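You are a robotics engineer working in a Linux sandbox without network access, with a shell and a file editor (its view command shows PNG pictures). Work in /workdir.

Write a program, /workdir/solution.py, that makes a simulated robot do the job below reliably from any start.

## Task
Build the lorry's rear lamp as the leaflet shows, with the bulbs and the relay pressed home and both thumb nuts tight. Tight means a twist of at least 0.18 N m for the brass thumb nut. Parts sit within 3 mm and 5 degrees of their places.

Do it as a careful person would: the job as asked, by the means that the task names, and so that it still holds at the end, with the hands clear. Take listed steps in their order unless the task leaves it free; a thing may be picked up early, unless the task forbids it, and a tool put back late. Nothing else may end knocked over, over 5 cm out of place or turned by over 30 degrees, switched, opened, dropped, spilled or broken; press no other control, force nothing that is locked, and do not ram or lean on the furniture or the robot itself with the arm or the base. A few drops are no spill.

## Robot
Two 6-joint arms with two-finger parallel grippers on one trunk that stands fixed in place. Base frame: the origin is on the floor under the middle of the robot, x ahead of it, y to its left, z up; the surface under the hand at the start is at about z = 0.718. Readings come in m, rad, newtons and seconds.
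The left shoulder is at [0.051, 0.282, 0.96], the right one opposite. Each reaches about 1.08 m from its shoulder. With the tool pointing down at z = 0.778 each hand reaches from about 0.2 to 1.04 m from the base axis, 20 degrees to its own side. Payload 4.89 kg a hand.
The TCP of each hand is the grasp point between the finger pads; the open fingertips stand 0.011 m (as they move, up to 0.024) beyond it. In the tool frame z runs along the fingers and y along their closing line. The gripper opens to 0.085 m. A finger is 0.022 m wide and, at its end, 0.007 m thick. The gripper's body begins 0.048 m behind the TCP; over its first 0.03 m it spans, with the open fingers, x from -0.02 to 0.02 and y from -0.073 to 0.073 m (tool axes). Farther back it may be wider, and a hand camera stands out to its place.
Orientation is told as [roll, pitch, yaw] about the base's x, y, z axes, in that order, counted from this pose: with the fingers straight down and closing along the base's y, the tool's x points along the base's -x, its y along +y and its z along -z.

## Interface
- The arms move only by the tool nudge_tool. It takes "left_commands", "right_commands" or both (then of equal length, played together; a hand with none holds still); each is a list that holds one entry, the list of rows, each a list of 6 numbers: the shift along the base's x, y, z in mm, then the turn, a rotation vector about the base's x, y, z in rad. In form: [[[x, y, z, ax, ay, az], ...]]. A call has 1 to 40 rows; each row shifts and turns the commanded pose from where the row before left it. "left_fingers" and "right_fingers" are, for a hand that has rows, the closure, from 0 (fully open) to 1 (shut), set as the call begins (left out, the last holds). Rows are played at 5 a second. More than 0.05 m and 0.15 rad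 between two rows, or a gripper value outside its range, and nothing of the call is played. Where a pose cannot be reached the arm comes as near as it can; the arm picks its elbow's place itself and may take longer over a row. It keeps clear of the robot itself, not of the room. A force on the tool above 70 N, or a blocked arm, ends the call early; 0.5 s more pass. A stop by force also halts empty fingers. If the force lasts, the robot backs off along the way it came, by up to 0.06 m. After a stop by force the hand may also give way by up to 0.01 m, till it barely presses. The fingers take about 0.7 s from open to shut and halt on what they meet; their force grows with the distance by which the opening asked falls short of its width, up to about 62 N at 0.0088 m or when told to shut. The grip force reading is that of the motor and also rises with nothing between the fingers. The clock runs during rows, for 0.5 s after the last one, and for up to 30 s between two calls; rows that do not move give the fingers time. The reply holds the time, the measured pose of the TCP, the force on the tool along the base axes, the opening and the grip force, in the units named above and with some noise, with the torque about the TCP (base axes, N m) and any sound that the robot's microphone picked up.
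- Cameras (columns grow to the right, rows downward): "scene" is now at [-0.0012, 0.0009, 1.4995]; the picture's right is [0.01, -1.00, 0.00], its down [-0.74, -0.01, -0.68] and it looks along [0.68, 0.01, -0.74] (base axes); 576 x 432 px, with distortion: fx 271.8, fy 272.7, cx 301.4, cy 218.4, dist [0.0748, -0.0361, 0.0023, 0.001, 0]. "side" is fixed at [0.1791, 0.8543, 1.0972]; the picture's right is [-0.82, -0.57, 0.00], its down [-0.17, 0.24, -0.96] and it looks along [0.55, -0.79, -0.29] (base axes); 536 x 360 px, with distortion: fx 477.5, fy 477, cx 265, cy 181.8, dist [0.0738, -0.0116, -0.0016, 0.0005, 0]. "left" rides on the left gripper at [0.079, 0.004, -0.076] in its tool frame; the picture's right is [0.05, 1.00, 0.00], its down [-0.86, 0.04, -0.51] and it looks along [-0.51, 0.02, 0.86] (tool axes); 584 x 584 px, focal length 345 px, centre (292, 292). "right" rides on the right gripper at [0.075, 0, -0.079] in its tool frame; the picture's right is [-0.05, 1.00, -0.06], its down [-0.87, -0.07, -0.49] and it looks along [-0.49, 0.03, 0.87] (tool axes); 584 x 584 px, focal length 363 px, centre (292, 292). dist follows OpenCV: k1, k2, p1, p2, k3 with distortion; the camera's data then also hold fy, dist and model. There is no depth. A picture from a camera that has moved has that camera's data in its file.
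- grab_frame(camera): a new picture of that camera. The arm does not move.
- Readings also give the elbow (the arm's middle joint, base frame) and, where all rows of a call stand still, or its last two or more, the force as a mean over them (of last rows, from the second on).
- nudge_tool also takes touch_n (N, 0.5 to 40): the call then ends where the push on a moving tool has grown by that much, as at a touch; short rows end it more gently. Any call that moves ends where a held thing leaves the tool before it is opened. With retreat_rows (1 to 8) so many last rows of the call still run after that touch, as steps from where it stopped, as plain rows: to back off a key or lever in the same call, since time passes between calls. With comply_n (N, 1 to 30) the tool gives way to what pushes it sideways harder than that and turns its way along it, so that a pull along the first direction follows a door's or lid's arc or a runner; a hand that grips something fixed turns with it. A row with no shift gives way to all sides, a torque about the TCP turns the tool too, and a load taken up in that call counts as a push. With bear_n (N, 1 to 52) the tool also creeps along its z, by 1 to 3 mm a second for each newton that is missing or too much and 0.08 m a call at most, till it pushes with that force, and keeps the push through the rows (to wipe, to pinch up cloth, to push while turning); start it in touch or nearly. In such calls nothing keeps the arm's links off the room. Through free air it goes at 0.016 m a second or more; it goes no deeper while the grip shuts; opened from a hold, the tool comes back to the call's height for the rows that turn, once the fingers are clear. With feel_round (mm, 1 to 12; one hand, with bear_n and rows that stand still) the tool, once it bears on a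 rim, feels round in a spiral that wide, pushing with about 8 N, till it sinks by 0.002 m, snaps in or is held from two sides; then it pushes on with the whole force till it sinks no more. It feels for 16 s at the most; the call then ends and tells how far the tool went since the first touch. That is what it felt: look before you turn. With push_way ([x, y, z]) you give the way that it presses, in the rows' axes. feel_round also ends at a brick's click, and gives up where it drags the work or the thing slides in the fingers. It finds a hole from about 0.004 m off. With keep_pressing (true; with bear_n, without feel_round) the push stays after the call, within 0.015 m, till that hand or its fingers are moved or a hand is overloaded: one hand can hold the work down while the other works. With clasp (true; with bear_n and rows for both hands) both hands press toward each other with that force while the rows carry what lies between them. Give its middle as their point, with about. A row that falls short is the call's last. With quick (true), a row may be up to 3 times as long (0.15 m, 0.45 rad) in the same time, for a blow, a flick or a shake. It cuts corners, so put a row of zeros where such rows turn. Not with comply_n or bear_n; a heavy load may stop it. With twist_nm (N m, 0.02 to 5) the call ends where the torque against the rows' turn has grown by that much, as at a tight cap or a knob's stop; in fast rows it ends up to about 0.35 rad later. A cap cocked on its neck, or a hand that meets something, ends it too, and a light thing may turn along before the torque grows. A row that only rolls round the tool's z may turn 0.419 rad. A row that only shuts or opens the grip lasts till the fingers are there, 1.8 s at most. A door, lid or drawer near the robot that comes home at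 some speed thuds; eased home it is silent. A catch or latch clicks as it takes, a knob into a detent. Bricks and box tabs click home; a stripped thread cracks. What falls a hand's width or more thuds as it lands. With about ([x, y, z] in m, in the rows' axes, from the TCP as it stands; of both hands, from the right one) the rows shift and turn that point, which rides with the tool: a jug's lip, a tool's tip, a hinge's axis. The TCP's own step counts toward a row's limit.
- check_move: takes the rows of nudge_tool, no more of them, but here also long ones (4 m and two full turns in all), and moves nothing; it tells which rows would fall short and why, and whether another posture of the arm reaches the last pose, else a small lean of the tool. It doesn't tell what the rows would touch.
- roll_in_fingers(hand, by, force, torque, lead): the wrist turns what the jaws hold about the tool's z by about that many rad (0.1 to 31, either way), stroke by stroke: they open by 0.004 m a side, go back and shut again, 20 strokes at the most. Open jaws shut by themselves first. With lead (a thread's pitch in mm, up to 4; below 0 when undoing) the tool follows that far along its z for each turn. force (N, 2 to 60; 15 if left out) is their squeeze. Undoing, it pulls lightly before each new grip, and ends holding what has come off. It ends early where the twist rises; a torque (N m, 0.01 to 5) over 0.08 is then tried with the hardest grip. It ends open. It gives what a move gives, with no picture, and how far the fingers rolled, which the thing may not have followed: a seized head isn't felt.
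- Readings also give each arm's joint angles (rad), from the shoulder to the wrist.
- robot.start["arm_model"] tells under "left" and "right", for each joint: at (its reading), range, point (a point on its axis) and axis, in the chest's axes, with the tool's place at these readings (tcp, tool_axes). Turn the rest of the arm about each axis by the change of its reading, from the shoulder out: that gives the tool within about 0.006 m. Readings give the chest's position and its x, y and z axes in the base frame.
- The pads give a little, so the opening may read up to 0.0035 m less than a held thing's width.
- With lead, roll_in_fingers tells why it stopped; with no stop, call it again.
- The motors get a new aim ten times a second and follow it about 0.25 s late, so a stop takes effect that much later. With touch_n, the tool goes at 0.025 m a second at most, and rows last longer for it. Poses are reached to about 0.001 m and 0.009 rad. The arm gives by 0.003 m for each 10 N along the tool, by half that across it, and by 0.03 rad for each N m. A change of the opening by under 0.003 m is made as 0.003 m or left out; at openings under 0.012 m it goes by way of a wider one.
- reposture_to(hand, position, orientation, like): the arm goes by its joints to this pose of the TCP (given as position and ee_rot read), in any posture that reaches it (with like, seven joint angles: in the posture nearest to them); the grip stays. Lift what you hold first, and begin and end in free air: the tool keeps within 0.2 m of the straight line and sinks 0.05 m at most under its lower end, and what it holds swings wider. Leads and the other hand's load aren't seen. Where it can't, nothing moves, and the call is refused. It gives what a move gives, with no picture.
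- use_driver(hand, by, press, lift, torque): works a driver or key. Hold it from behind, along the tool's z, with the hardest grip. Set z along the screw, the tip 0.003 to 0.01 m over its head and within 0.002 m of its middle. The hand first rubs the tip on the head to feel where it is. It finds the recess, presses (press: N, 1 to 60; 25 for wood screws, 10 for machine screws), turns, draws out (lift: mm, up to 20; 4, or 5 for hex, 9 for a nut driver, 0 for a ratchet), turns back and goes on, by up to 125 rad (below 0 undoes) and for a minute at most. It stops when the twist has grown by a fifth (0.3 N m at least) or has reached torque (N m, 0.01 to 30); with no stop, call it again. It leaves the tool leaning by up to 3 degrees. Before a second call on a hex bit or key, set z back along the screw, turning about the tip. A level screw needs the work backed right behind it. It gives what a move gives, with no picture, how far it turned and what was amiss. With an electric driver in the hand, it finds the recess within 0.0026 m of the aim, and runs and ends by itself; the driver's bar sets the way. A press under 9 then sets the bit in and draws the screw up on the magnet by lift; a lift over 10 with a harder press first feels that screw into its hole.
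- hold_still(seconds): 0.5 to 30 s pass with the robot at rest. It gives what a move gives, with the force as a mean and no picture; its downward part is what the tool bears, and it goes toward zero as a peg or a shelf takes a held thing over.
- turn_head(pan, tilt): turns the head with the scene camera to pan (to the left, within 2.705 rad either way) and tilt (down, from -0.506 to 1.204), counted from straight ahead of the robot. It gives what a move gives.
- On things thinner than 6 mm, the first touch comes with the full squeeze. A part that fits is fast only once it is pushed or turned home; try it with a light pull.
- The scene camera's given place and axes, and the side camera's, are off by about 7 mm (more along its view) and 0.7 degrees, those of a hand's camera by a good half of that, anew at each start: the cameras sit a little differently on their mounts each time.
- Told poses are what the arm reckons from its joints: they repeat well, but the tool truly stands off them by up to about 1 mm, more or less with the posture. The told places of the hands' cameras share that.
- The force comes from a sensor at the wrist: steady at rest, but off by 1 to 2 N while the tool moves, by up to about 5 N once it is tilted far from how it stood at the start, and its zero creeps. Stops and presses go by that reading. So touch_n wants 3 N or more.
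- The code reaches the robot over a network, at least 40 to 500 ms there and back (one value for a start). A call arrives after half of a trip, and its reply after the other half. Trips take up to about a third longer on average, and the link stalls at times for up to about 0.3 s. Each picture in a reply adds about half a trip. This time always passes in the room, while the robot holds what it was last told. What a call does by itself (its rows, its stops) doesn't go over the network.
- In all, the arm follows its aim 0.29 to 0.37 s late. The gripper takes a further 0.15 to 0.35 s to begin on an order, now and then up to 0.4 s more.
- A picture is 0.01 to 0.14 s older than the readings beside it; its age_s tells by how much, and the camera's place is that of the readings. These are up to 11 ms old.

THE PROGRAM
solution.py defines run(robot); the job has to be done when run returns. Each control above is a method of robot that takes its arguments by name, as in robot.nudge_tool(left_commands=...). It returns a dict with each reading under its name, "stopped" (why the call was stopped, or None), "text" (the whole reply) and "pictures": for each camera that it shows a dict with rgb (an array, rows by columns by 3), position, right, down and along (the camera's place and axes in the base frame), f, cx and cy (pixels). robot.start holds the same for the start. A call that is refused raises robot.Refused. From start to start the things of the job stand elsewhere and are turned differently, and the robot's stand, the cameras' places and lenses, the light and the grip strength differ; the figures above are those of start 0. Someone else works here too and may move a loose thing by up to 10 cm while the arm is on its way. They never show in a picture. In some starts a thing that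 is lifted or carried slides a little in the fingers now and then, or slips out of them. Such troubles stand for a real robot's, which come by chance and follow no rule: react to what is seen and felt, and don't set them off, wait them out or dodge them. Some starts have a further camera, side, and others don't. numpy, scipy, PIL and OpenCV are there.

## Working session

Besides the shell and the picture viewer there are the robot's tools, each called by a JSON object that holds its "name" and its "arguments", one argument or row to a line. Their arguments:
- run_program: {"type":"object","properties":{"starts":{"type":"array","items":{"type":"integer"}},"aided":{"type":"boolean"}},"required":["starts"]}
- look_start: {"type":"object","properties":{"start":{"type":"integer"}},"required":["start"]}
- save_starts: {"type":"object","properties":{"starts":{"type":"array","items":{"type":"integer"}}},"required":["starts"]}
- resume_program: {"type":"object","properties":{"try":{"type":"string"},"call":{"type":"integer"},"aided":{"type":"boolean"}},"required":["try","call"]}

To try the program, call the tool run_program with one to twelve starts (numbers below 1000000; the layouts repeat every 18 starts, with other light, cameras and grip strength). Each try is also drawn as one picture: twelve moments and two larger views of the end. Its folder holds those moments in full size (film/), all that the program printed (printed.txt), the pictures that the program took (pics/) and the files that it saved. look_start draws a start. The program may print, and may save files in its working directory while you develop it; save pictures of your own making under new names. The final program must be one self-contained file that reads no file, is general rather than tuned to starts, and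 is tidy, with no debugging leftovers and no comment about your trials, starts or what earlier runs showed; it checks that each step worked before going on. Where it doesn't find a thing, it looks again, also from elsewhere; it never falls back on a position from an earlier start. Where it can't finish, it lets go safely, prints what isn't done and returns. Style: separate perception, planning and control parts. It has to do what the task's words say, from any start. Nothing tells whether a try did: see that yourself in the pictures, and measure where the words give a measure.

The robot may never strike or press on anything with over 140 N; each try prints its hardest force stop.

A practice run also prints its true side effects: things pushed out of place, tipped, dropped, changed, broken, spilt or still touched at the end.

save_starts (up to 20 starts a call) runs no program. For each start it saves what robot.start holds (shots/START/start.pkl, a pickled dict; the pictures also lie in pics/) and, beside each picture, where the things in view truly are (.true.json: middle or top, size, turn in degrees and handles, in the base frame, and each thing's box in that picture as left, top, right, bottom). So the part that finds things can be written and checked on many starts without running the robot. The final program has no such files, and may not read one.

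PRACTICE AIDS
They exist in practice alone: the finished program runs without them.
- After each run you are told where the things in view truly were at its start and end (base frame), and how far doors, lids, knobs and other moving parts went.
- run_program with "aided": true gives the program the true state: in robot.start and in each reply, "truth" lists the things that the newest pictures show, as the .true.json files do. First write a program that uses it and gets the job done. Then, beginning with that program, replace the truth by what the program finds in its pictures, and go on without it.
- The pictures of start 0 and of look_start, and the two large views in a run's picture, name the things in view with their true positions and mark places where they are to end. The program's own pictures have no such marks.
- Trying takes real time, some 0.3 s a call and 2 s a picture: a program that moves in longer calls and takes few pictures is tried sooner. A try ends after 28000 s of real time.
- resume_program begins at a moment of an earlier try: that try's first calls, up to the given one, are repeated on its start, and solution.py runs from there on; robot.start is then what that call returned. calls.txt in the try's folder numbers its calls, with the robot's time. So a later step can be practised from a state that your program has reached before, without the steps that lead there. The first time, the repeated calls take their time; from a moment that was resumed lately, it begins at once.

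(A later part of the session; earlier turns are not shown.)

```bash
cd /workdir; cat src/b_shapes.py src/d_site.py
```

```text
# ======================================================================================
# The kit and the hand as shapes
# ======================================================================================

def ring(radius, z, x=0.0, y=0.0, count=48):
    a = np.linspace(0, 2 * np.pi, count + 1)
    return np.column_stack([x + radius * np.cos(a), y + radius * np.sin(a), np.full(count + 1, float(z))])


def lathe(*profile):
    return np.vstack([ring(radius, z) for radius, z in profile])


def block(xs, ys, zs):
    return np.array(list(itertools.product(xs, ys, zs)), float)


def oblong(x, y, half_x, half_y, z):
    return np.array([(x + i * half_x, y + j * half_y, z) for i, j in ((-1, -1), (1, -1), (1, 1), (-1, 1), (-1, -1))])


def rounded_block(half_x, half_y, low, high, radius):
    ball = unit(block((-1, -0.4, 0, 0.4, 1), (-1, -0.4, 0, 0.4, 1), (-1, -0.4, 0, 0.4, 1)))
    core = np.array([half_x, half_y, (high - low) / 2]) - radius
    return np.vstack([corner * core + radius * ball[(ball * corner >= 0).all(1)]
                      for corner in block((-1, 1), (-1, 1), (-1, 1))]) + EZ * (low + high) / 2


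def inside_hull(hull, uv, margin):
    """Which pixels lie deeper than the margin inside a convex polygon."""
    sides = unit(np.roll(hull, -1, 0) - hull)
    inward = np.column_stack([-sides[:, 1], sides[:, 0]])
    return (uv @ inward.T - (hull * inward).sum(1)).min(1) > margin


class Shape:
    """Convex solids, which give a silhouette, and marks: edge lines that show from the side they face."""

    def __init__(self, size, solids=(), marks=(), middle=(0, 0, 0)):
        self.solids = [np.asarray(solid, float) * size for solid in solids]
        self.marks = [(np.asarray(line, float) * size, facing) for line, facing in marks]
        self.middle = np.array(middle, float) * size

    def edge_points(self, pose, view, spacing):
        """Points about `spacing` pixels apart on the edges, and the edges' directions, in the shape's axes."""
        eye = pose.to_local(view.eye.p)
        lines, hulls = [], []
        for solid in self.solids:
            uv = view.project(pose.to_world(solid))
            order = cv2.convexHull(uv.astype(np.float32), returnPoints=False)[:, 0]
            hulls.append(uv[order])
            lines.append(solid[np.r_[order, order[0]]])
        lines += [line for line, facing in self.marks if unit(eye - line.mean(0)) @ facing > 0.12]
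        points, directions = [np.zeros((0, 3))], [np.zeros((0, 3))]
        for index, line in enumerate(lines):
            uv = view.project(pose.to_world(line))
            length = np.r_[0, np.cumsum(np.minimum(np.linalg.norm(np.diff(uv, axis=0), axis=1), 900) + 1e-9)]
            at = np.interp(np.arange(spacing / 2, length[-1], spacing), length, np.arange(len(line)))
            piece = np.minimum(at.astype(int), len(line) - 2)
            along = line[piece + 1] - line[piece]
            here = line[piece] + along * (at - piece)[:, None]
            keep = np.full(len(here), True)
            if index < len(hulls) and len(hulls) > 1:
                pixels = view.project(pose.to_world(here))
                for hull in hulls[:index] + hulls[index + 1:]:
                    keep &= ~inside_hull(hull, pixels, 0.0)
            points.append(here[keep])
            directions.append(unit(along[keep]))
        return np.vstack(points), np.vstack(directions)


class Solid:
    """A box, or a cylinder along z, by the pose of its middle and its half sizes."""

    def __init__(self, pose, half, is_round=False):
        self.pose, self.half, self.is_round = pose, np.array(half, float), is_round
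        self.top = pose.p[2] + np.abs(pose.R[2]) @ self.half

    @classmethod
    def box(cls, extents, size=1.0):
        return cls(Pose(np.mean(extents, 1) * size), np.ptp(extents, axis=1) * size / 2)

    @classmethod
    def cylinder(cls, radius, heights, size, at=(0, 0)):
        return cls(Pose(np.r_[at, np.mean(heights)] * size), np.r_[radius, radius, np.ptp(heights) / 2] * size, True)

    def placed(self, frame, margin=0.0):
        return Solid(frame @ self.pose, self.half + margin, self.is_round)

    def corners(self):
        rim = ring(1, 0, count=12)[:-1] if self.is_round else block((-1, 1), (-1, 1), (0,))
        return self.pose.to_world(np.vstack([rim - EZ, rim + EZ]) * self.half)


class Obstacles:
    """Solids to keep clear of."""

    def __init__(self, solids):
        self.p, self.R = (np.array([getattr(solid.pose, key) for solid in solids]) for key in "pR")
        self.half, self.is_round, self.top = (np.array([getattr(solid, key) for solid in solids])
                                              for key in ("half", "is_round", "top"))

    def distances(self, points, above=-np.inf):
        """Each point's distance from the nearest solid whose top is above that height; below zero inside one."""
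        middle = points.mean(0)
        reach = np.linalg.norm(points - middle, axis=1).max()
        outside = np.abs(np.einsum("si,sij->sj", middle - self.p, self.R)) - self.half
        near = (np.linalg.norm(np.maximum(outside, 0), axis=1) < reach + 0.05) & (self.top > above)
        if not near.any():
            return np.full(len(points), 0.05)
        q, is_round = np.abs((points - self.p[near, None]) @ self.R[near]), self.is_round[near]
        q[is_round, :, 0], q[is_round, :, 1] = np.hypot(q[is_round, :, 0], q[is_round, :, 1]), 0
        q -= self.half[near, None]
        return (np.sqrt((np.maximum(q, 0) ** 2).sum(-1)) + np.minimum(q.max(-1), 0)).min(0)


OPEN = 0.085
TOOL_DOWN = np.diag([-1.0, 1.0, -1.0])


def fingertip(opening):
    """How far the fingertips stand beyond the TCP."""
    return np.sqrt(0.05715 ** 2 - (opening / 2 - 0.0056) ** 2) - 0.0332


def finger_sections(opening):
    """Cross-sections of one finger from its tip to the palm: z, half width, inner y, outer y in tool axes."""
    half, tip = opening / 2, fingertip(opening)
    drawn = MM * np.array([(0, 11, 0, 7.5), (-8, 11, 0, 11), (-37, 11, 0, 14), (-39, 19.5, 0, 16), (-46, 19.5, -2, 32)])
    return np.vstack([drawn + [tip, 0, half, half], (-0.085, 0.0195, 0.008, 0.052 + half / 2)])


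def hand_pieces(opening, margin=0.0012):
    """Convex pieces that cover the fingers and the palm, in tool axes."""
    slices = [block((-x - margin, x + margin), (inner - margin, outer + margin), (z + margin,))
              for z, x, inner, outer in finger_sections(opening)]
    fingers = [np.vstack(pair) * [1, side, 1] for pair in zip(slices, slices[1:]) for side in (1, -1)]
    return fingers + [block((-0.022, 0.022), (-0.05, 0.05), (-0.085, -0.055))]


SOCKETS = [(-80, 24), (0, 24), (80, 24)]
LENS_COLOURS = ["amber", "red", "white"]
STUDS = [(-146.5, 24), (146.5, 24)]
RELAY_SOCKET = (40, -42)
RACK_HOLES = [(-250, -35), (-250, 24), (-250, 83)]
POCKET = (340, 140)
TABLE = ((-1500, 1500), (-1500, 1500), (-100, -24))
BOARD = ((-390, 390), (-96, 204), (-100, -15))
RACK = ((-266.5, -233.5), (-52, 100), (-15, 1))
POCKET_BLOCK = ((320, 360), (120, 160), (-15, 0))
PLATE = ((-165, 165), (-66, 66), (-100, 0))
RIBS = [((x - 5, x + 5), (125, 185), (-15, -5)) for x in (-80, 80)]
RELAY_BLOCK = ((22, 58), (-60, -24), (0, 8))
SOCKET_TOP, STUD_TOP, RELAY_SEAT = 19, 27, 8
GLOBE, BULB_TOP, RELAY_TOP, BLADES = 34, 47, 30, 11
LEAFLET_SLOPE = 60 * DEG


Grip = namedtuple("Grip", "pose width cost")


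def grips_across(size, width, height, limits, pads, leans=(0, 12, 24, 35, 45, 55, 90, 135, 180), spins=(0,)):
    """Grips that close squarely across a part's axis at about this height, with the hand leaning off that axis.

    `pads` lists how far the fingertips reach past the axis and how far they are set aside towards the part's top.
    They stay within the limits of height. A grip's pose is that of the tool in the part's axes.
    """
    grips = []
    for spin, lean, (depth, aside) in itertools.product(spins, np.union1d(leans, np.negative(leans)) * DEG, pads):
        R = turn(EZ * spin * DEG) @ turn(EY * lean) @ TOOL_DOWN
        tip = EZ * height * size + R @ [aside if lean > 0 else -aside, 0, depth] * MM
        corner = 0.011 * abs(np.sin(lean))
        if np.cos(lean) > 0.1:
            tip[2] = max(tip[2], limits[0] * size + corner)
        elif np.cos(lean) < -0.1:
            tip[2] = min(tip[2], limits[1] * size - corner)
        cost = 0.15 * (pads[0][0] - depth) + 0.06 * abs(aside) + 0.5 * max(5 - abs(depth), 0) ** 2
        grips.append(Grip(Pose(tip - R[:, 2] * fingertip(width * size), R), width * size, cost))
    return grips


def grips_end_to_end(size, low, high):
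    """Grips that close along a part's axis, for one that lies where the hand has to lean out to reach it."""
    middle, width = EZ * (low + high) / 2 * size, (high - low) * size
    turns = [turn(EZ * spin * DEG) @ turn(EX * way * DEG) for spin in range(0, 360, 15) for way in (90, -90)]
    return [Grip(Pose(middle + R[:, 2] * (8 * MM - fingertip(width)), R), width, 8.0) for R in turns]


def grips_along(rest, size):
    """Grips from above and from end to end, for a bulb that lies against something."""
    grips = []
    for skew, aside in ((0, 0), (0, 4), (0, -4), (12, -4), (-12, 4), (24, -5), (-24, 5)):
        width = (14.2 + 33.5 * np.cos(skew * DEG) + 7 * abs(np.sin(skew * DEG))) * size
        over = rest.inverse() @ Pose(R=turn(EZ * (skew - 90) * DEG))
        place = (aside * MM, 13 * size - width / 2, 3 * MM + fingertip(width))
        grips += [Grip(over @ Pose(place, turn(EZ * spin) @ TOOL_DOWN), width, 1.5) for spin in (0, np.pi)]
    return grips


class Kind:
    """One kind of part. Its origin is the middle of its foot, and z is its axis.

    `body` lists the solids that it fills. `tilts` are the angles between its axis and the vertical at which it
    rests on a level surface, the usual one first, and `yaws` are those at which it then looks different.
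    A turn about its axis by `symmetry` degrees leaves it as it was.
    """

    def __init__(self, name, shape, body, grips, tilts, yaws=range(0, 360, 30), symmetry=15):
        self.name, self.shape, self.body, self.grips, self.tilts, self.yaws = name, shape, body, grips, tilts, yaws
        self.spins = [Pose(R=turn(EZ * spin * DEG)) for spin in range(0, 360, symmetry)]
        self.is_round = all(solid.is_round for solid in body)
        self.points = np.vstack([solid.corners() for solid in body])
        self.radius = np.linalg.norm(self.points - shape.middle, axis=1).max()
        self.height = self.points[:, 2].max()
        grid = block(*np.linspace(self.points.min(0), self.points.max(0), 15)[1::2].T)
        self.filling = grid[Obstacles(body).distances(grid) < 0]

    def middle(self, pose):
        return pose.to_world(self.shape.middle)

    def resting(self, R, floor=np.zeros(3)):
        """The pose with these axes whose lowest point is on the floor and whose middle is over that point of it."""
        return Pose(floor - flat(R @ self.shape.middle) - EZ * (self.points @ R[2]).min(), R)

    def can_rest(self, pose):
        return np.isclose(angle_between(pose.z, EZ) / DEG, (0, *self.tilts), atol=1).any()

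    def rests(self, tilts, yaws=None):
        return [self.resting(turn(EZ * yaw * DEG) @ turn(EY * tilt * DEG))
                for tilt in tilts for yaw in ([0] if self.is_round and tilt % 180 == 0 else yaws or self.yaws)]


class Kit:
    """The kit's shapes at one scale.

    The housing's origin is the middle of its plate's top, with x to the right and y away from the robot;
    the board with its racks is drawn as it lies under the housing at the start.
    """

    def __init__(self, scale):
        self.scale = scale
        self.mm = size = scale * MM

        def drums(*steps):
            return [Solid.cylinder(radius, heights, size) for radius, heights in steps]

        def faces(way, *rings):
            return [(ring(*circle), way * EZ) for circle in rings]

        self.housing = Shape(size, [rounded_block(165, 66, -15, 0.2, 2.4)],
                             faces(1, *[(8.25, SOCKET_TOP, *at) for at in SOCKETS])
                             + [(oblong(*RELAY_SOCKET, 18, 18, RELAY_SEAT), EZ)])

        shape = Shape(size, [lathe((24.9, 0), (24.9, 24.6), (24.2, 25.8))],
                      faces(1, (23.4, 26)) + faces(0.135, (10.6, 1.5)) + faces(-1, (10.6, 0), (24.9, 0)), (0, 0, 20))
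        grips = grips_across(size, 49.6, 16, (3, 23), [(10, 0), (6, 4)])
        self.reflector = Kind("reflector", shape, drums((25, (0, 26))), grips, (0, 180, 90))

        shape = Shape(size, [lathe((31.5, 0), (31.5, 3.5)), lathe((27.5, 3.5), (27.5, 52.2), (21.5, 55.6))],
                      faces(0.2, (10, 56.2), (20, 56.2)) + faces(-1, (25.5, 0), (31.5, 0)), (0, 0, 40))
        grips = grips_across(size, 55, 34, (8, 53), [(14, 0), (6, 4)])
        self.lens = Kind("lens", shape, drums((31.5, (0, 4)), (27.5, (4, 56))), grips, (0, 180, 94.5))

        shape = Shape(size, [lathe((13, 5), (13, 14.6)), lathe((9, 0), (9, 5.5))],
                      faces(1, (13, 14.6), (3, 14.8)) + faces(-1, (9, 0), (3, 0), (13, 5)), (0, 0, 10))
        grips = grips_across(size, 26, 10, (3.5, 12.5), [(6, 0), (6, 4), (6, -4)])
        self.nut = Kind("thumb nut", shape, drums((9, (0, 5)), (13, (5, 15))), grips, (0, 180, 90))

        globe = lathe((7.5, 19), (11.5, 26.5), (13, GLOBE), (11.5, 41), (7, 45.5), (1, BULB_TOP))
        self.globe = Shape(size, [globe], middle=(0, 0, GLOBE))
        shape = Shape(size, [globe, lathe((5.5, 0), (7.5, 2), (7.5, 19.5))],
                      faces(99, (7.5, 19)) + faces(-99, (7.5, 19)), (0, 0, GLOBE))
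        grips = grips_across(size, 25.2, GLOBE, (0, 99), [(8, 0), (8, 4), (7.5, -4), (6, -5), (4.5, 0), (3, 0)],
                             (0, 25, 35, 45, 55, 80, 100))
        grips += grips_across(size, 15, 7, (-9, 99), [(4.5, 0)], (55, 80, 100, 125))
        self.bulb = Kind("bulb", shape, drums((6.7, (0, BULB_TOP)), (11, (26, 41)), (12.4, (32, 36))), grips, (80, 172))
        self.bulb.grips += grips_along(self.bulb.rests(self.bulb.tilts)[0], size)

        cube = rounded_block(14, 14, 0, RELAY_TOP, 2)
        blades = [((x - dx, x + dx), (y - dy, y + dy), (-BLADES, 0))
                  for x, y, dx, dy in ((-7.5, 2, 0.5, 3.15), (7.5, 2, 0.5, 3.15), (0, -7.5, 3.15, 0.5))]
        self.blades = Shape(size, [block(*blade) for blade in blades])
        body = [Solid.box(box, size) for box in [((-14, 14), (-14, 14), (0, RELAY_TOP))] + blades]
        grips = grips_across(size, 28, 17, (3.5, 27), [(9, 0), (4, 0), (-4, 0)], spins=range(0, 360, 90))
        grips += grips_across(size, 28, 17, (3.5, 27), [(7, 0)], (70, 110), range(0, 360, 90))
        grips += grips_end_to_end(size, -BLADES, RELAY_TOP)
        shape = Shape(size, [cube], middle=(0, 0, 15))
        self.relay = Kind("relay", shape, body, grips, (90, 180, 0), range(0, 90, 18), 360)

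        tab = np.array([(114, -13.5, 10), (160, -13.5, 10), (160, 13.5, 10), (114, 13.5, 10)])
        marks = faces(1, *[(radius, 10, x) for x, _ in SOCKETS for radius in (28.8, 34.2)],
                      *[(4.4, 10, x) for x, _ in STUDS]) + [(tab, EZ), (tab * [-1, 1, 1], EZ)]
        body = [Solid.cylinder(36, (0, 10), size, (x, 0)) for x, _ in SOCKETS]
        body.append(Solid.box(((-160, 160), (-13.5, 13.5), (0, 10)), size))
        grips = grips_across(size, 72, 5, (-1, 10), [(6, 4), (3, 4)], (0, 10, 20, 30), range(-45, 46, 15))
        self.bezel = Kind("bezel", Shape(size, [], marks, (0, 0, 5)), body, grips, (0,), range(0, 180, 4), 180)


# ======================================================================================
# Perception: the housing, and the hand cameras' true mounts
# ======================================================================================

def floor_grid(frame, xs, ys, step):
    """Points of a level grid in a frame, as an image with the frame's y along its rows."""
    x, y = np.meshgrid(np.arange(*xs, step), np.arange(*ys, step))
    return frame.to_world(np.stack([x, y, np.zeros_like(x)], -1))


def spot_housing(view, height):
    """The dark housing on its wooden board in a wide picture: a rough pose and how well it matches."""
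    step, best = 0.004, (None, -1.0)
    local = floor_grid(Pose(), (-0.42, 0.42), (-0.14, 0.2), step) / (0.97 * MM)

    def within(box):
        return ((local[..., :2] > [box[0][0], box[1][0]]) & (local[..., :2] < [box[0][1], box[1][1]])).all(-1)

    pattern = np.dstack([within(BOARD) & ~within(PLATE), ~within(PLATE)]).astype(np.float32)
    for yaw in np.arange(-120, -59, 1.5) * DEG:
        frame = Pose((0.7, 0, height), turn(EZ * yaw))
        grid = floor_grid(frame, (-0.8, 0.8), (-0.45, 0.5), step)
        red, green, blue = np.moveaxis(np.log(view.colours(grid) + 25), 2, 0)
        warm = np.clip(2 * (red - blue - np.median(red - blue)), 0, 1)
        light = np.clip(1 + 2 * (green - np.median(green)), 0, 1)
        scores = cv2.matchTemplate(np.dstack([warm, light]), pattern, cv2.TM_CCOEFF_NORMED)
        _, score, _, (column, row) = cv2.minMaxLoc(scores)
        if score > best[1]:
            best = Pose(grid[row, column] + frame.R @ [0.42, 0.14, 0], frame.R), score
    return best


def housing_in(view, kit, guess, reach):
    """The housing as one picture alone shows it."""
    ray = unit(guess.p - view.eye.p)
    guesses = [guess.turned(turn(EZ * yaw * DEG)).shifted(ray * depth * MM)
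               for yaw in (-3, -1.5, 0, 1.5, 3) for depth in range(-30, 31, 6)]
    shifts = lattice((guess.x, reach, 2.5 * MM), (guess.y, reach, 2.5 * MM))
    pose, _ = search(kit.housing, guesses, [view], shifts, freedoms(0.02 * np.eye(3), 0.03 * np.eye(3)),
                     spread=2.5, spacing=12)
    return fit(kit.housing, pose, [view], freedoms(0.02 * np.eye(3), 0.03 * np.eye(3)))


def calibrate(views, guess):
    """Finds the one camera mount, housing pose and kit scale that explain all pictures of the housing.

    Gives the mount's error, the pose, the scale and each picture's match.
    """
    kit = Kit(0.97)
    sigma = np.r_[[0.01] * 3, [0.02] * 3, [0.1] * 3, 0.2, 0.1]

    def unpack(state):
        v = state * sigma
        return Pose(v[:3], turn(v[3:6])), guess.turned(turn(EZ * v[9])).shifted(v[6:9]), kit.scale * (1 + v[10])

    def misses(state, lines, drawn):
        mount, pose, scale = unpack(state)
        for view in views:
            view.eye = view.told @ mount
        return np.concatenate([((line.view.project(pose.to_world(points * scale)) - line.uv) * line.normal).sum(1)
                               for line, points in zip(lines, drawn)])

    alone = [(view, *housing_in(view, kit, guess, 0.04)) for view in views]
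    alone = [(Outline(kit.housing, pose, view, 10), pose) for view, pose, score in alone if score > 0.4]
    if len(alone) < 4:
        return Pose(), guess, kit.scale, np.zeros(len(views))
    drawn = [pose.to_local(line.points) / kit.scale for line, pose in alone]
    state = np.zeros(len(sigma))
    for loss in ("soft_l1", "cauchy"):
        state = optimize.least_squares(misses, state, args=([line for line, _ in alone], drawn), loss=loss).x
    for window in (3.0, 2.0, 1.3, 1.0, None):
        mount, pose, scale = unpack(state)
        shape = Kit(scale).housing
        for view in views:
            view.eye = view.told @ mount
            view.mask_hand()
        if window:
            lines = [Outline(shape, pose, view) for view in views]
            drawn = [pose.to_local(line.points) / scale for line in lines]
            jacobian = np.column_stack([misses(state + 1e-4 * way, lines, drawn) / 1e-4 for way in np.eye(len(state))])
            state = state + solve_on_edges(lines, jacobian, state, window)
    return mount, pose, scale, np.array([match(shape, pose, [view]) for view in views])


class Place:
    """Where a part comes to rest. The other figures are heights above that pose.

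    The part enters its seat at `rim`, is safely in below `inside`, is let go at `release` and is fast at `home`.
    The bezel meets a second rim at `ledge`.
    """

    def __init__(self, pose, rim=0.01, inside=0.05, release=0.0, home=0.0, ledge=None):
        self.pose, self.rim, self.inside, self.release, self.home, self.ledge = pose, rim, inside, release, home, ledge

    def at(self, height):
        return self.pose.shifted(EZ * height)


class Site:
    """The table as far as it is known: the board, the housing on it, the things round them and the kit's parts."""

    def __init__(self, frame, kit):
        self.frame, self.housing, self.kit = frame, frame, kit
        self.parts = [Part(kit.bezel), *(Part(kit.lens, colour) for colour in LENS_COLOURS), Part(kit.relay, "blue"),
                      *map(Part, [kit.reflector] * 3 + [kit.nut] * 2 + [kit.bulb] * 3)]
        behind_board = self.at(0, BOARD[1][1], TABLE[2][1]) @ Pose(R=turn(EX * LEAFLET_SLOPE))
        self.leaflet, self.cloth = Solid.box(((-280, 280), (0, 330), (-200, 0)), MM).placed(behind_board), []
        self.bench = [Solid.box(box, kit.mm).placed(frame) for box in [TABLE, BOARD, RACK, POCKET_BLOCK] + RIBS]
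        self.body = ([Solid.box(box, kit.mm) for box in (PLATE, RELAY_BLOCK)]
                     + [Solid.cylinder(10.4, (0, SOCKET_TOP), kit.mm, at) for at in SOCKETS]
                     + [Solid.cylinder(3, (0, STUD_TOP), kit.mm, at) for at in STUDS])

        def seats(spots, rest, **heights):
            return [Place(self.at(*spot, rest), **{name: (z - rest) * kit.mm for name, z in heights.items()})
                    for spot in spots]

        self.seats = {kit.reflector: seats(SOCKETS, 0, rim=SOCKET_TOP, inside=11),
                      kit.bulb: seats(SOCKETS, 2.5, rim=SOCKET_TOP, inside=7.5, release=10, home=0.5),
                      kit.lens: seats(SOCKETS, 0, rim=26, inside=16),
                      kit.bezel: seats(SOCKETS[1:2], 4, rim=56, ledge=STUD_TOP, inside=9),
                      kit.nut: seats(STUDS, 20.7, rim=STUD_TOP, inside=24.5, home=14),
                      kit.relay: seats([RELAY_SOCKET], 15.5, rim=RELAY_SEAT + BLADES, inside=17.6, home=8.5)}
        self.holders = {kit.bulb: [self.at(*hole, -12) for hole in RACK_HOLES], kit.relay: [self.at(*POCKET)]}
        self.cradle = self.at(0, np.mean(RIBS[0][1]), RIBS[0][2][1])

    others = property(lambda self: [self.leaflet] + self.cloth)

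    def move_housing(self, pose):
        """Notes the housing's new pose, and moves its seats and what is in them along."""
        motion, self.housing = pose @ self.housing.inverse(), pose
        for thing in itertools.chain(*self.seats.values(), (part for part in self.parts if part.seated)):
            thing.pose = motion @ thing.pose

    def sockets(self, kind):
        """The poses at which something holds a part of this kind upright."""
        seated = [seat.at(height) for seat in self.seats[kind] for height in {0, seat.home}]
        return self.holders.get(kind, []) + seated

    def at(self, x, y, z=0):
        """The pose at these millimetres of the kit's drawing."""
        return Pose(self.frame.to_world(np.r_[x, y, z] * self.kit.mm), self.frame.R)

    def floor(self, points):
        """The points of the table, the board or the housing's plate that lie under these."""
        height = self.at(0, 0, TABLE[2][1]).p[2]
        for frame, (xs, ys, zs) in ((self.frame, BOARD), (self.housing, PLATE)):
            q = frame.to_local(points)[..., :2] / self.kit.mm
            over = ((q > (xs[0], ys[0])) & (q < (xs[1], ys[1]))).all(-1)
            height = np.where(over, frame.p[2] + zs[1] * self.kit.mm, height)
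        return flat(points) + height[..., None] * EZ

    def ground(self):
        return Obstacles(self.bench[:2] + [self.body[0].placed(self.housing)])

    def obstacles(self, without=None):
        return Obstacles(self.bench + self.others + [solid.placed(self.housing) for solid in self.body]
                         + [solid for part in self.parts if part is not without for solid in part.solids()])

    def skyline(self):
        """Obstacles that hold wherever the loose parts are."""
        return Obstacles(self.others + [Solid.box((*TABLE[:2], (-100, 56)), self.kit.mm).placed(self.frame)])


def housing_near(site, views, reach):
    """The housing's pose if the pictures show it within about this reach of where it last was, or else None."""
    for view, part in itertools.product(views, site.parts):
        for solid in part.solids() if part.seated else ():
            view.hide(solid.corners())
    pose, free = site.housing, freedoms([0.005 * EX, 0.005 * EY], [0.03 * EZ])
    for span, step, spread in ((reach, 0.003, 2.5), (0.006, 0.001, 1.0)):
        guesses = [pose.turned(turn(yaw)) for yaw in lattice((EZ, 4 * span, 8 * step))]
        shifts = lattice((EX, span, step), (EY, span, step))
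        pose, score = search(site.kit.housing, guesses, views, shifts, free, spread, 5 * spread)
    return pose if score > 0.45 else None


def find_leaflet(site, views):
    """The leaflet on its stand behind the board, as a solid."""
    sheet = Shape(MM, [], [(oblong(0, 150, 210, 150, 0), EZ)], (0, 100, 0))
    foot = site.at(0, BOARD[1][1] + 30)
    guesses = [foot @ Pose(R=turn(EZ * yaw * DEG) @ turn(EX * LEAFLET_SLOPE)) for yaw in range(-8, 9)]
    free = freedoms([0.01 * EX, 0.01 * EY], [0.02 * EZ])
    pose, _ = search(sheet, guesses, views, lattice((foot.x, 0.08, 0.004), (foot.y, 0.04, 0.003)), free, 2.0, 15)
    return Solid.box(((-215, 215), (-10, 310), (-200, 5)), MM).placed(pose)


def find_cloth(site, view):
    """The teal cloth that lies beside the board, as slices: low ones to its hem and high ones within."""
    step = 0.012
    grid = floor_grid(site.at(0, 0, TABLE[2][1]), (-0.8, 0.8), (-0.35, 0.35), step)
    red, green, blue = np.moveaxis(np.log(view.colours(grid + 0.015 * EZ) + 10), 2, 0)
    teal = (green - red - np.median(green - red) > 0.25) & (np.abs(green - blue - np.median(green - blue)) < 0.25)
    inward = ndimage.distance_transform_edt(ndimage.binary_opening(ndimage.binary_closing(teal), iterations=2))
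    solids = []
    for inset, height in ((0, 0.025), (2, 0.065)):
        for row, columns in ndimage.find_objects(ndimage.label(inward > inset, [[0] * 3, [1] * 3, [0] * 3])[0]):
            cells = grid[row, columns][0]
            solids.append(Solid(Pose(cells.mean(0), site.frame.R), (len(cells) * step / 2, step / 2, height)))
    return solids
```

```bash
cd /workdir; sh dev/mk.sh final; wc solution.py; cat dev/mk.sh; cat dev/lib.py; cat dev/r1.py; ls runs | tail -20
```

```text
 1897 11884 95222 solution.py
cd /workdir; if [ "$1" = final ]; then cat src/*.py > solution.py; else cat src/*.py dev/logger.py dev/trace.py $1 > solution.py; fi; python3 -m py_compile solution.py
import glob,pickle,sys,os
for _f in sorted(glob.glob('/workdir/src/[a-y]_*.py')): exec(compile(open(_f).read(),_f,'exec'))
np.set_printoptions(precision=2,suppress=True,linewidth=200)
R0=np.diag([-1.,1.,-1.])
CAL=pickle.load(open('/workdir/dev/cal.pkl','rb'))
def mount(e): return Pose(e[:3]*1e-3,turn(e[3:6]*1e-3))
def load(f,h,m=Pose()):
    d=pickle.load(open(f,'rb')); l=d['last']
    v=View(d['pic'],m,Pose(l[h+'_position'],Rotation.from_euler('xyz',l[h+'_ee_rot']).as_matrix()@R0),l[h+'_opening']); v.d=d
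    return v
def draw(view,items,zoom=3,size=None,label='',mask=False):
    """crop round first item with outline dots"""
    lines=[Outline(s,p,view,5) for s,p in items]
    uv=np.vstack([l.uv for l in lines]+[view.project(items[0][1].p)[None]]); c=(uv.min(0)+uv.max(0))/2; r=np.ptp(uv,axis=0).max()/2*1.15+8
    W=size or int(2*r*zoom); z=W/(2*r)
    M=np.array([[z,0,W/2-c[0]*z],[0,z,W/2-c[1]*z]]); src=view.rgb[:,:,::-1].copy()
    if mask: src[...,2]=np.where(view.clear>0,src[...,2],np.minimum(src[...,2].astype(int)+50,255))
    im=cv2.warpAffine(src,M,(W,W),flags=cv2.INTER_CUBIC)
    for l in lines:
        for p,e in zip(l.uv,l.evidence(l.uv)):
            q=(M@np.r_[p,1]*16).round().astype(int); cv2.circle(im,tuple(q),18,(0,255,0) if e>0.4 else (255,0,255),-1,cv2.LINE_AA,4)
    cv2.putText(im,label,(3,14),0,.5,(0,255,255),1,cv2.LINE_AA)
    return im
def sheet(ims,cols,out='/workdir/pics/m.png'):
    ims=list(ims); H=max(i.shape[0] for i in ims);W=max(i.shape[1] for i in ims)
    ims=[cv2.copyMakeBorder(i,0,H-i.shape[0],0,W-i.shape[1],cv2.BORDER_CONSTANT) for i in ims]
    while len(ims)%cols: ims.append(np.zeros_like(ims[0]))
    cv2.imwrite(out,np.vstack([np.hstack(ims[i:i+cols]) for i in range(0,len(ims),cols)]))
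def calls(run):
    out=[]; f=open('/workdir/runs/%s/calls.pkl'%run,'rb')
    while True:
        try: out.append(pickle.load(f))
        except EOFError: return out
def unpic(p): return dict(p,rgb=cv2.imdecode(p['rgb'],1))
exec(open('/workdir/dev/cals.txt').read())
def cal(s,h):
    c=np.array(CALS[s,h]); return Pose(c[:3],turn(c[3:6])),Pose(c[6:9],turn(EZ*c[9])),Kit(c[10])
def views_of(run,mounts=None):
    s=int(run.split('start')[1]); rd={}; out={}
    for i,(n,kw,rep) in enumerate(calls(run)):
        if n!='grab_frame': rd.update(rep)
        elif kw['camera'] in ('left','right'):
            h=kw['camera']; m=mounts[h] if mounts else cal(s,h)[0]
            v=View(unpic(rep['pictures'][h]),m,Pose(rd[h+'_position'],Rotation.from_euler('xyz',rd[h+'_ee_rot']).as_matrix()@R0),rd[h+'_opening']); v.truth=rep.get('truth'); v.side=h; v.n=i; out[i]=v
    return out
def crop(v,c,r,W=300):
    uv=v.project(np.array(c)); k=r*v.f[0]/v.depth(np.array(c)); z=W/2/k
    return cv2.warpAffine(v.rgb[:,:,::-1].copy(),np.array([[z,0,W/2-uv[0]*z],[0,z,W/2-uv[1]*z]]),(W,W),flags=cv2.INTER_CUBIC)
def dataset(run):
    L=open('/workdir/runs/%s/log.txt'%run).read().split('\n'); C={}
    for l in L:
        if l.startswith('CAL'): c=np.array(eval(l[l.index('['):l.index(']')+1])); C[l.split()[1]]=(Pose(c[:3],turn(c[3:6])),Pose(c[6:9],turn(EZ*c[9])),c[10])
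    V=views_of(run,{h:c[0] for h,c in C.items()}); T={}
    for l in L:
        if l.startswith('VIEW'): w=l.split(); V[int(w[1])].tag=w[2:]
    for v in V.values():
        for t in v.truth:
            if any(k in t['name'] for k in ('reflector','bulb','lens','nut','relay','bezel','leaflet','housing')) and not any(norm(np.array(t['centre'])-u['centre'])<0.004 for u in T.values()): T[len(T)]=t
    return list(V.values()),C,list(T.values())
def ds(s):
    run=[os.path.basename(os.path.dirname(f)) for f in glob.glob('/workdir/runs/*_start%d/cal2.pkl'%s)][0]
    V,_,T=dataset(run); C=pickle.load(open('/workdir/runs/%s/cal2.pkl'%run,'rb'))
    S=Pose((C['left'][2]+C['right'][2])/2,C['left'][3])
    for v in V:
        c=C[v.side]; v.told=v.told.shifted(S.p-c[2]); v.tool=v.tool.shifted(S.p-c[2]); v.eye=v.told@Pose(c[0],c[1]); v.mask_hand()
    return V,S,Kit((C['left'][4]+C['right'][4])/2),T
def closeups(V,t): return [v for v in V if v.tag[0]=='close' and norm(np.array(eval(v.tag[2]))-t['centre'])<0.004]
def keeps(run):
    out=[]; f=open('/workdir/runs/%s/keep.pkl'%run,'rb')
    while True:
        try: out.append(pickle.load(f))
        except EOFError: return out
MID={'bezel':5,'lens':28,'reflector':13,'relay':9.5,'thumb nut':7.5,'bulb':23.5}
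class Run:
    def __init__(s,run):
        s.name=run; s.C=calls(run); s.K=keeps(run); s.s=[k for k in s.K if k[0]=='site'][0][2]; s.site=Site(Pose(*s.s['frame']),Kit(s.s['scale'])); s.kit=s.site.kit
        s.rd={}; rd={}
        for i,(n,kw,rep) in enumerate(s.C):
            if n!='grab_frame': rd=dict(rd,**rep)
            s.rd[i]=rd
    def kind(s,name): return getattr(s.kit,name.split()[-1])
    def view(s,i):
        n,kw,rep=s.C[i]; h=kw['camera']; rd=s.rd[i]; b=s.s['bias'][h]; p=unpic(rep['pictures'][h])
        v=View(dict(p,position=p['position']+b),Pose(*s.s[h]),Pose(rd[h+'_position']+b,Rotation.from_euler('xyz',rd[h+'_ee_rot']).as_matrix()@R0),rd[h+'_opening']); v.truth=rep.get('truth'); v.side=h; v.n=i
        return v
    def before(s,i,k=1): return [s.view(j) for j in [j for j in range(i+1) if s.C[j][0]=='grab_frame'][-k:]]
def drawn(site,p): return site.frame.to_local(p)/site.kit.mm
exec(open('/workdir/dev/lib.py').read())
import time
# replay of examine: r1.py kinds maxper runs...
kinds=sys.argv[1].split(','); mx=int(sys.argv[2])
for a in sys.argv[3:]:
    R=Run(a); site=R.site; kit=R.kit; out=[]
    allT=[t for c in R.C[:90] for t in (c[2].get('truth') or [])]
    bz=[t for t in allT if 'bezel' in t['name']][0]
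    for y in (0,90):
        P=Pose(np.array(bz['centre'])-EZ*5*kit.mm,turn(EZ*(bz['yaw']+y)*DEG))
        if abs(P.x@site.frame.x)>.7: site.parts[0].pose=P
    cnt={}
    n0=[k for k in R.K if k[0]=='site'][0][1]; idx=[i for i in range(n0+1) if R.C[i][0]=='grab_frame' and R.C[i][1]['camera']!='scene']
    vs=[R.view(i) for h in ('left','right') for i in [i for i in idx if R.C[i][1]['camera']==h][11:19]]
    site.leaflet=find_leaflet(site,best_views(vs,site.at(0,230).p,0.2,8))
    for w,n,k in R.K:
        if w=='housing' and k['pose']: site.move_housing(Pose(*k['pose']))
        if w!='examine': continue
        kind=R.kind(k['kind'])
        if kind in (kit.nut,kit.relay): site.parts[0].pose=None
        if kind.name.split()[-1] not in kinds: continue
        cnt[kind]=cnt.get(kind,0)+1
        if cnt[kind]>mx: continue
        G=Pose(*k['guess']); tag=''
        if drawn(site,G.to_world(kind.points))[:,2].min()>40: G=kind.resting(G.R,site.floor(kind.middle(G))); tag='F'
        V=R.before(n,2)[::-1]; t0=time.time()
        P,sc=look_into(site,kind,G,V); x=explained(kind.shape,P,V)
        ok=sc>CONVINCING[kind.name] and x>(18 if kind.can_rest(P) else 42)*(0.8 if P.z@G.z>.85 else 1)
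        ts=[t for t in V[0].truth or [] if kind.name in t['name']]; m=P.to_world([0,0,MID[kind.name]*kit.mm])
        t=min(ts,key=lambda t:norm(m-t['centre'])) if ts else dict(centre=m+1,tilt=-1)
        out.append('%s%s%d %s%s e%.0f t%d/%d s%.2f x%d'%(tag,kind.name.split()[-1][:3],n,'Y' if ok else 'n','Y' if k['pose'] else 'n',norm(m-t['centre'])*1000,round(angle_between(P.z,EZ)/DEG),t['tilt'],sc,x)+('' if sc else str(drawn(site,m).round())))
    print(a[-3:],' | '.join(out),flush=True)
017_start95
017_start96
017_start99
018_start78
019_start200
019_start201
019_start202
019_start203
019_start204
019_start205
019_start206
019_start207
019_start208
019_start209
019_start210
019_start211
020_start200
020_start205
021_start200
022_start200
```

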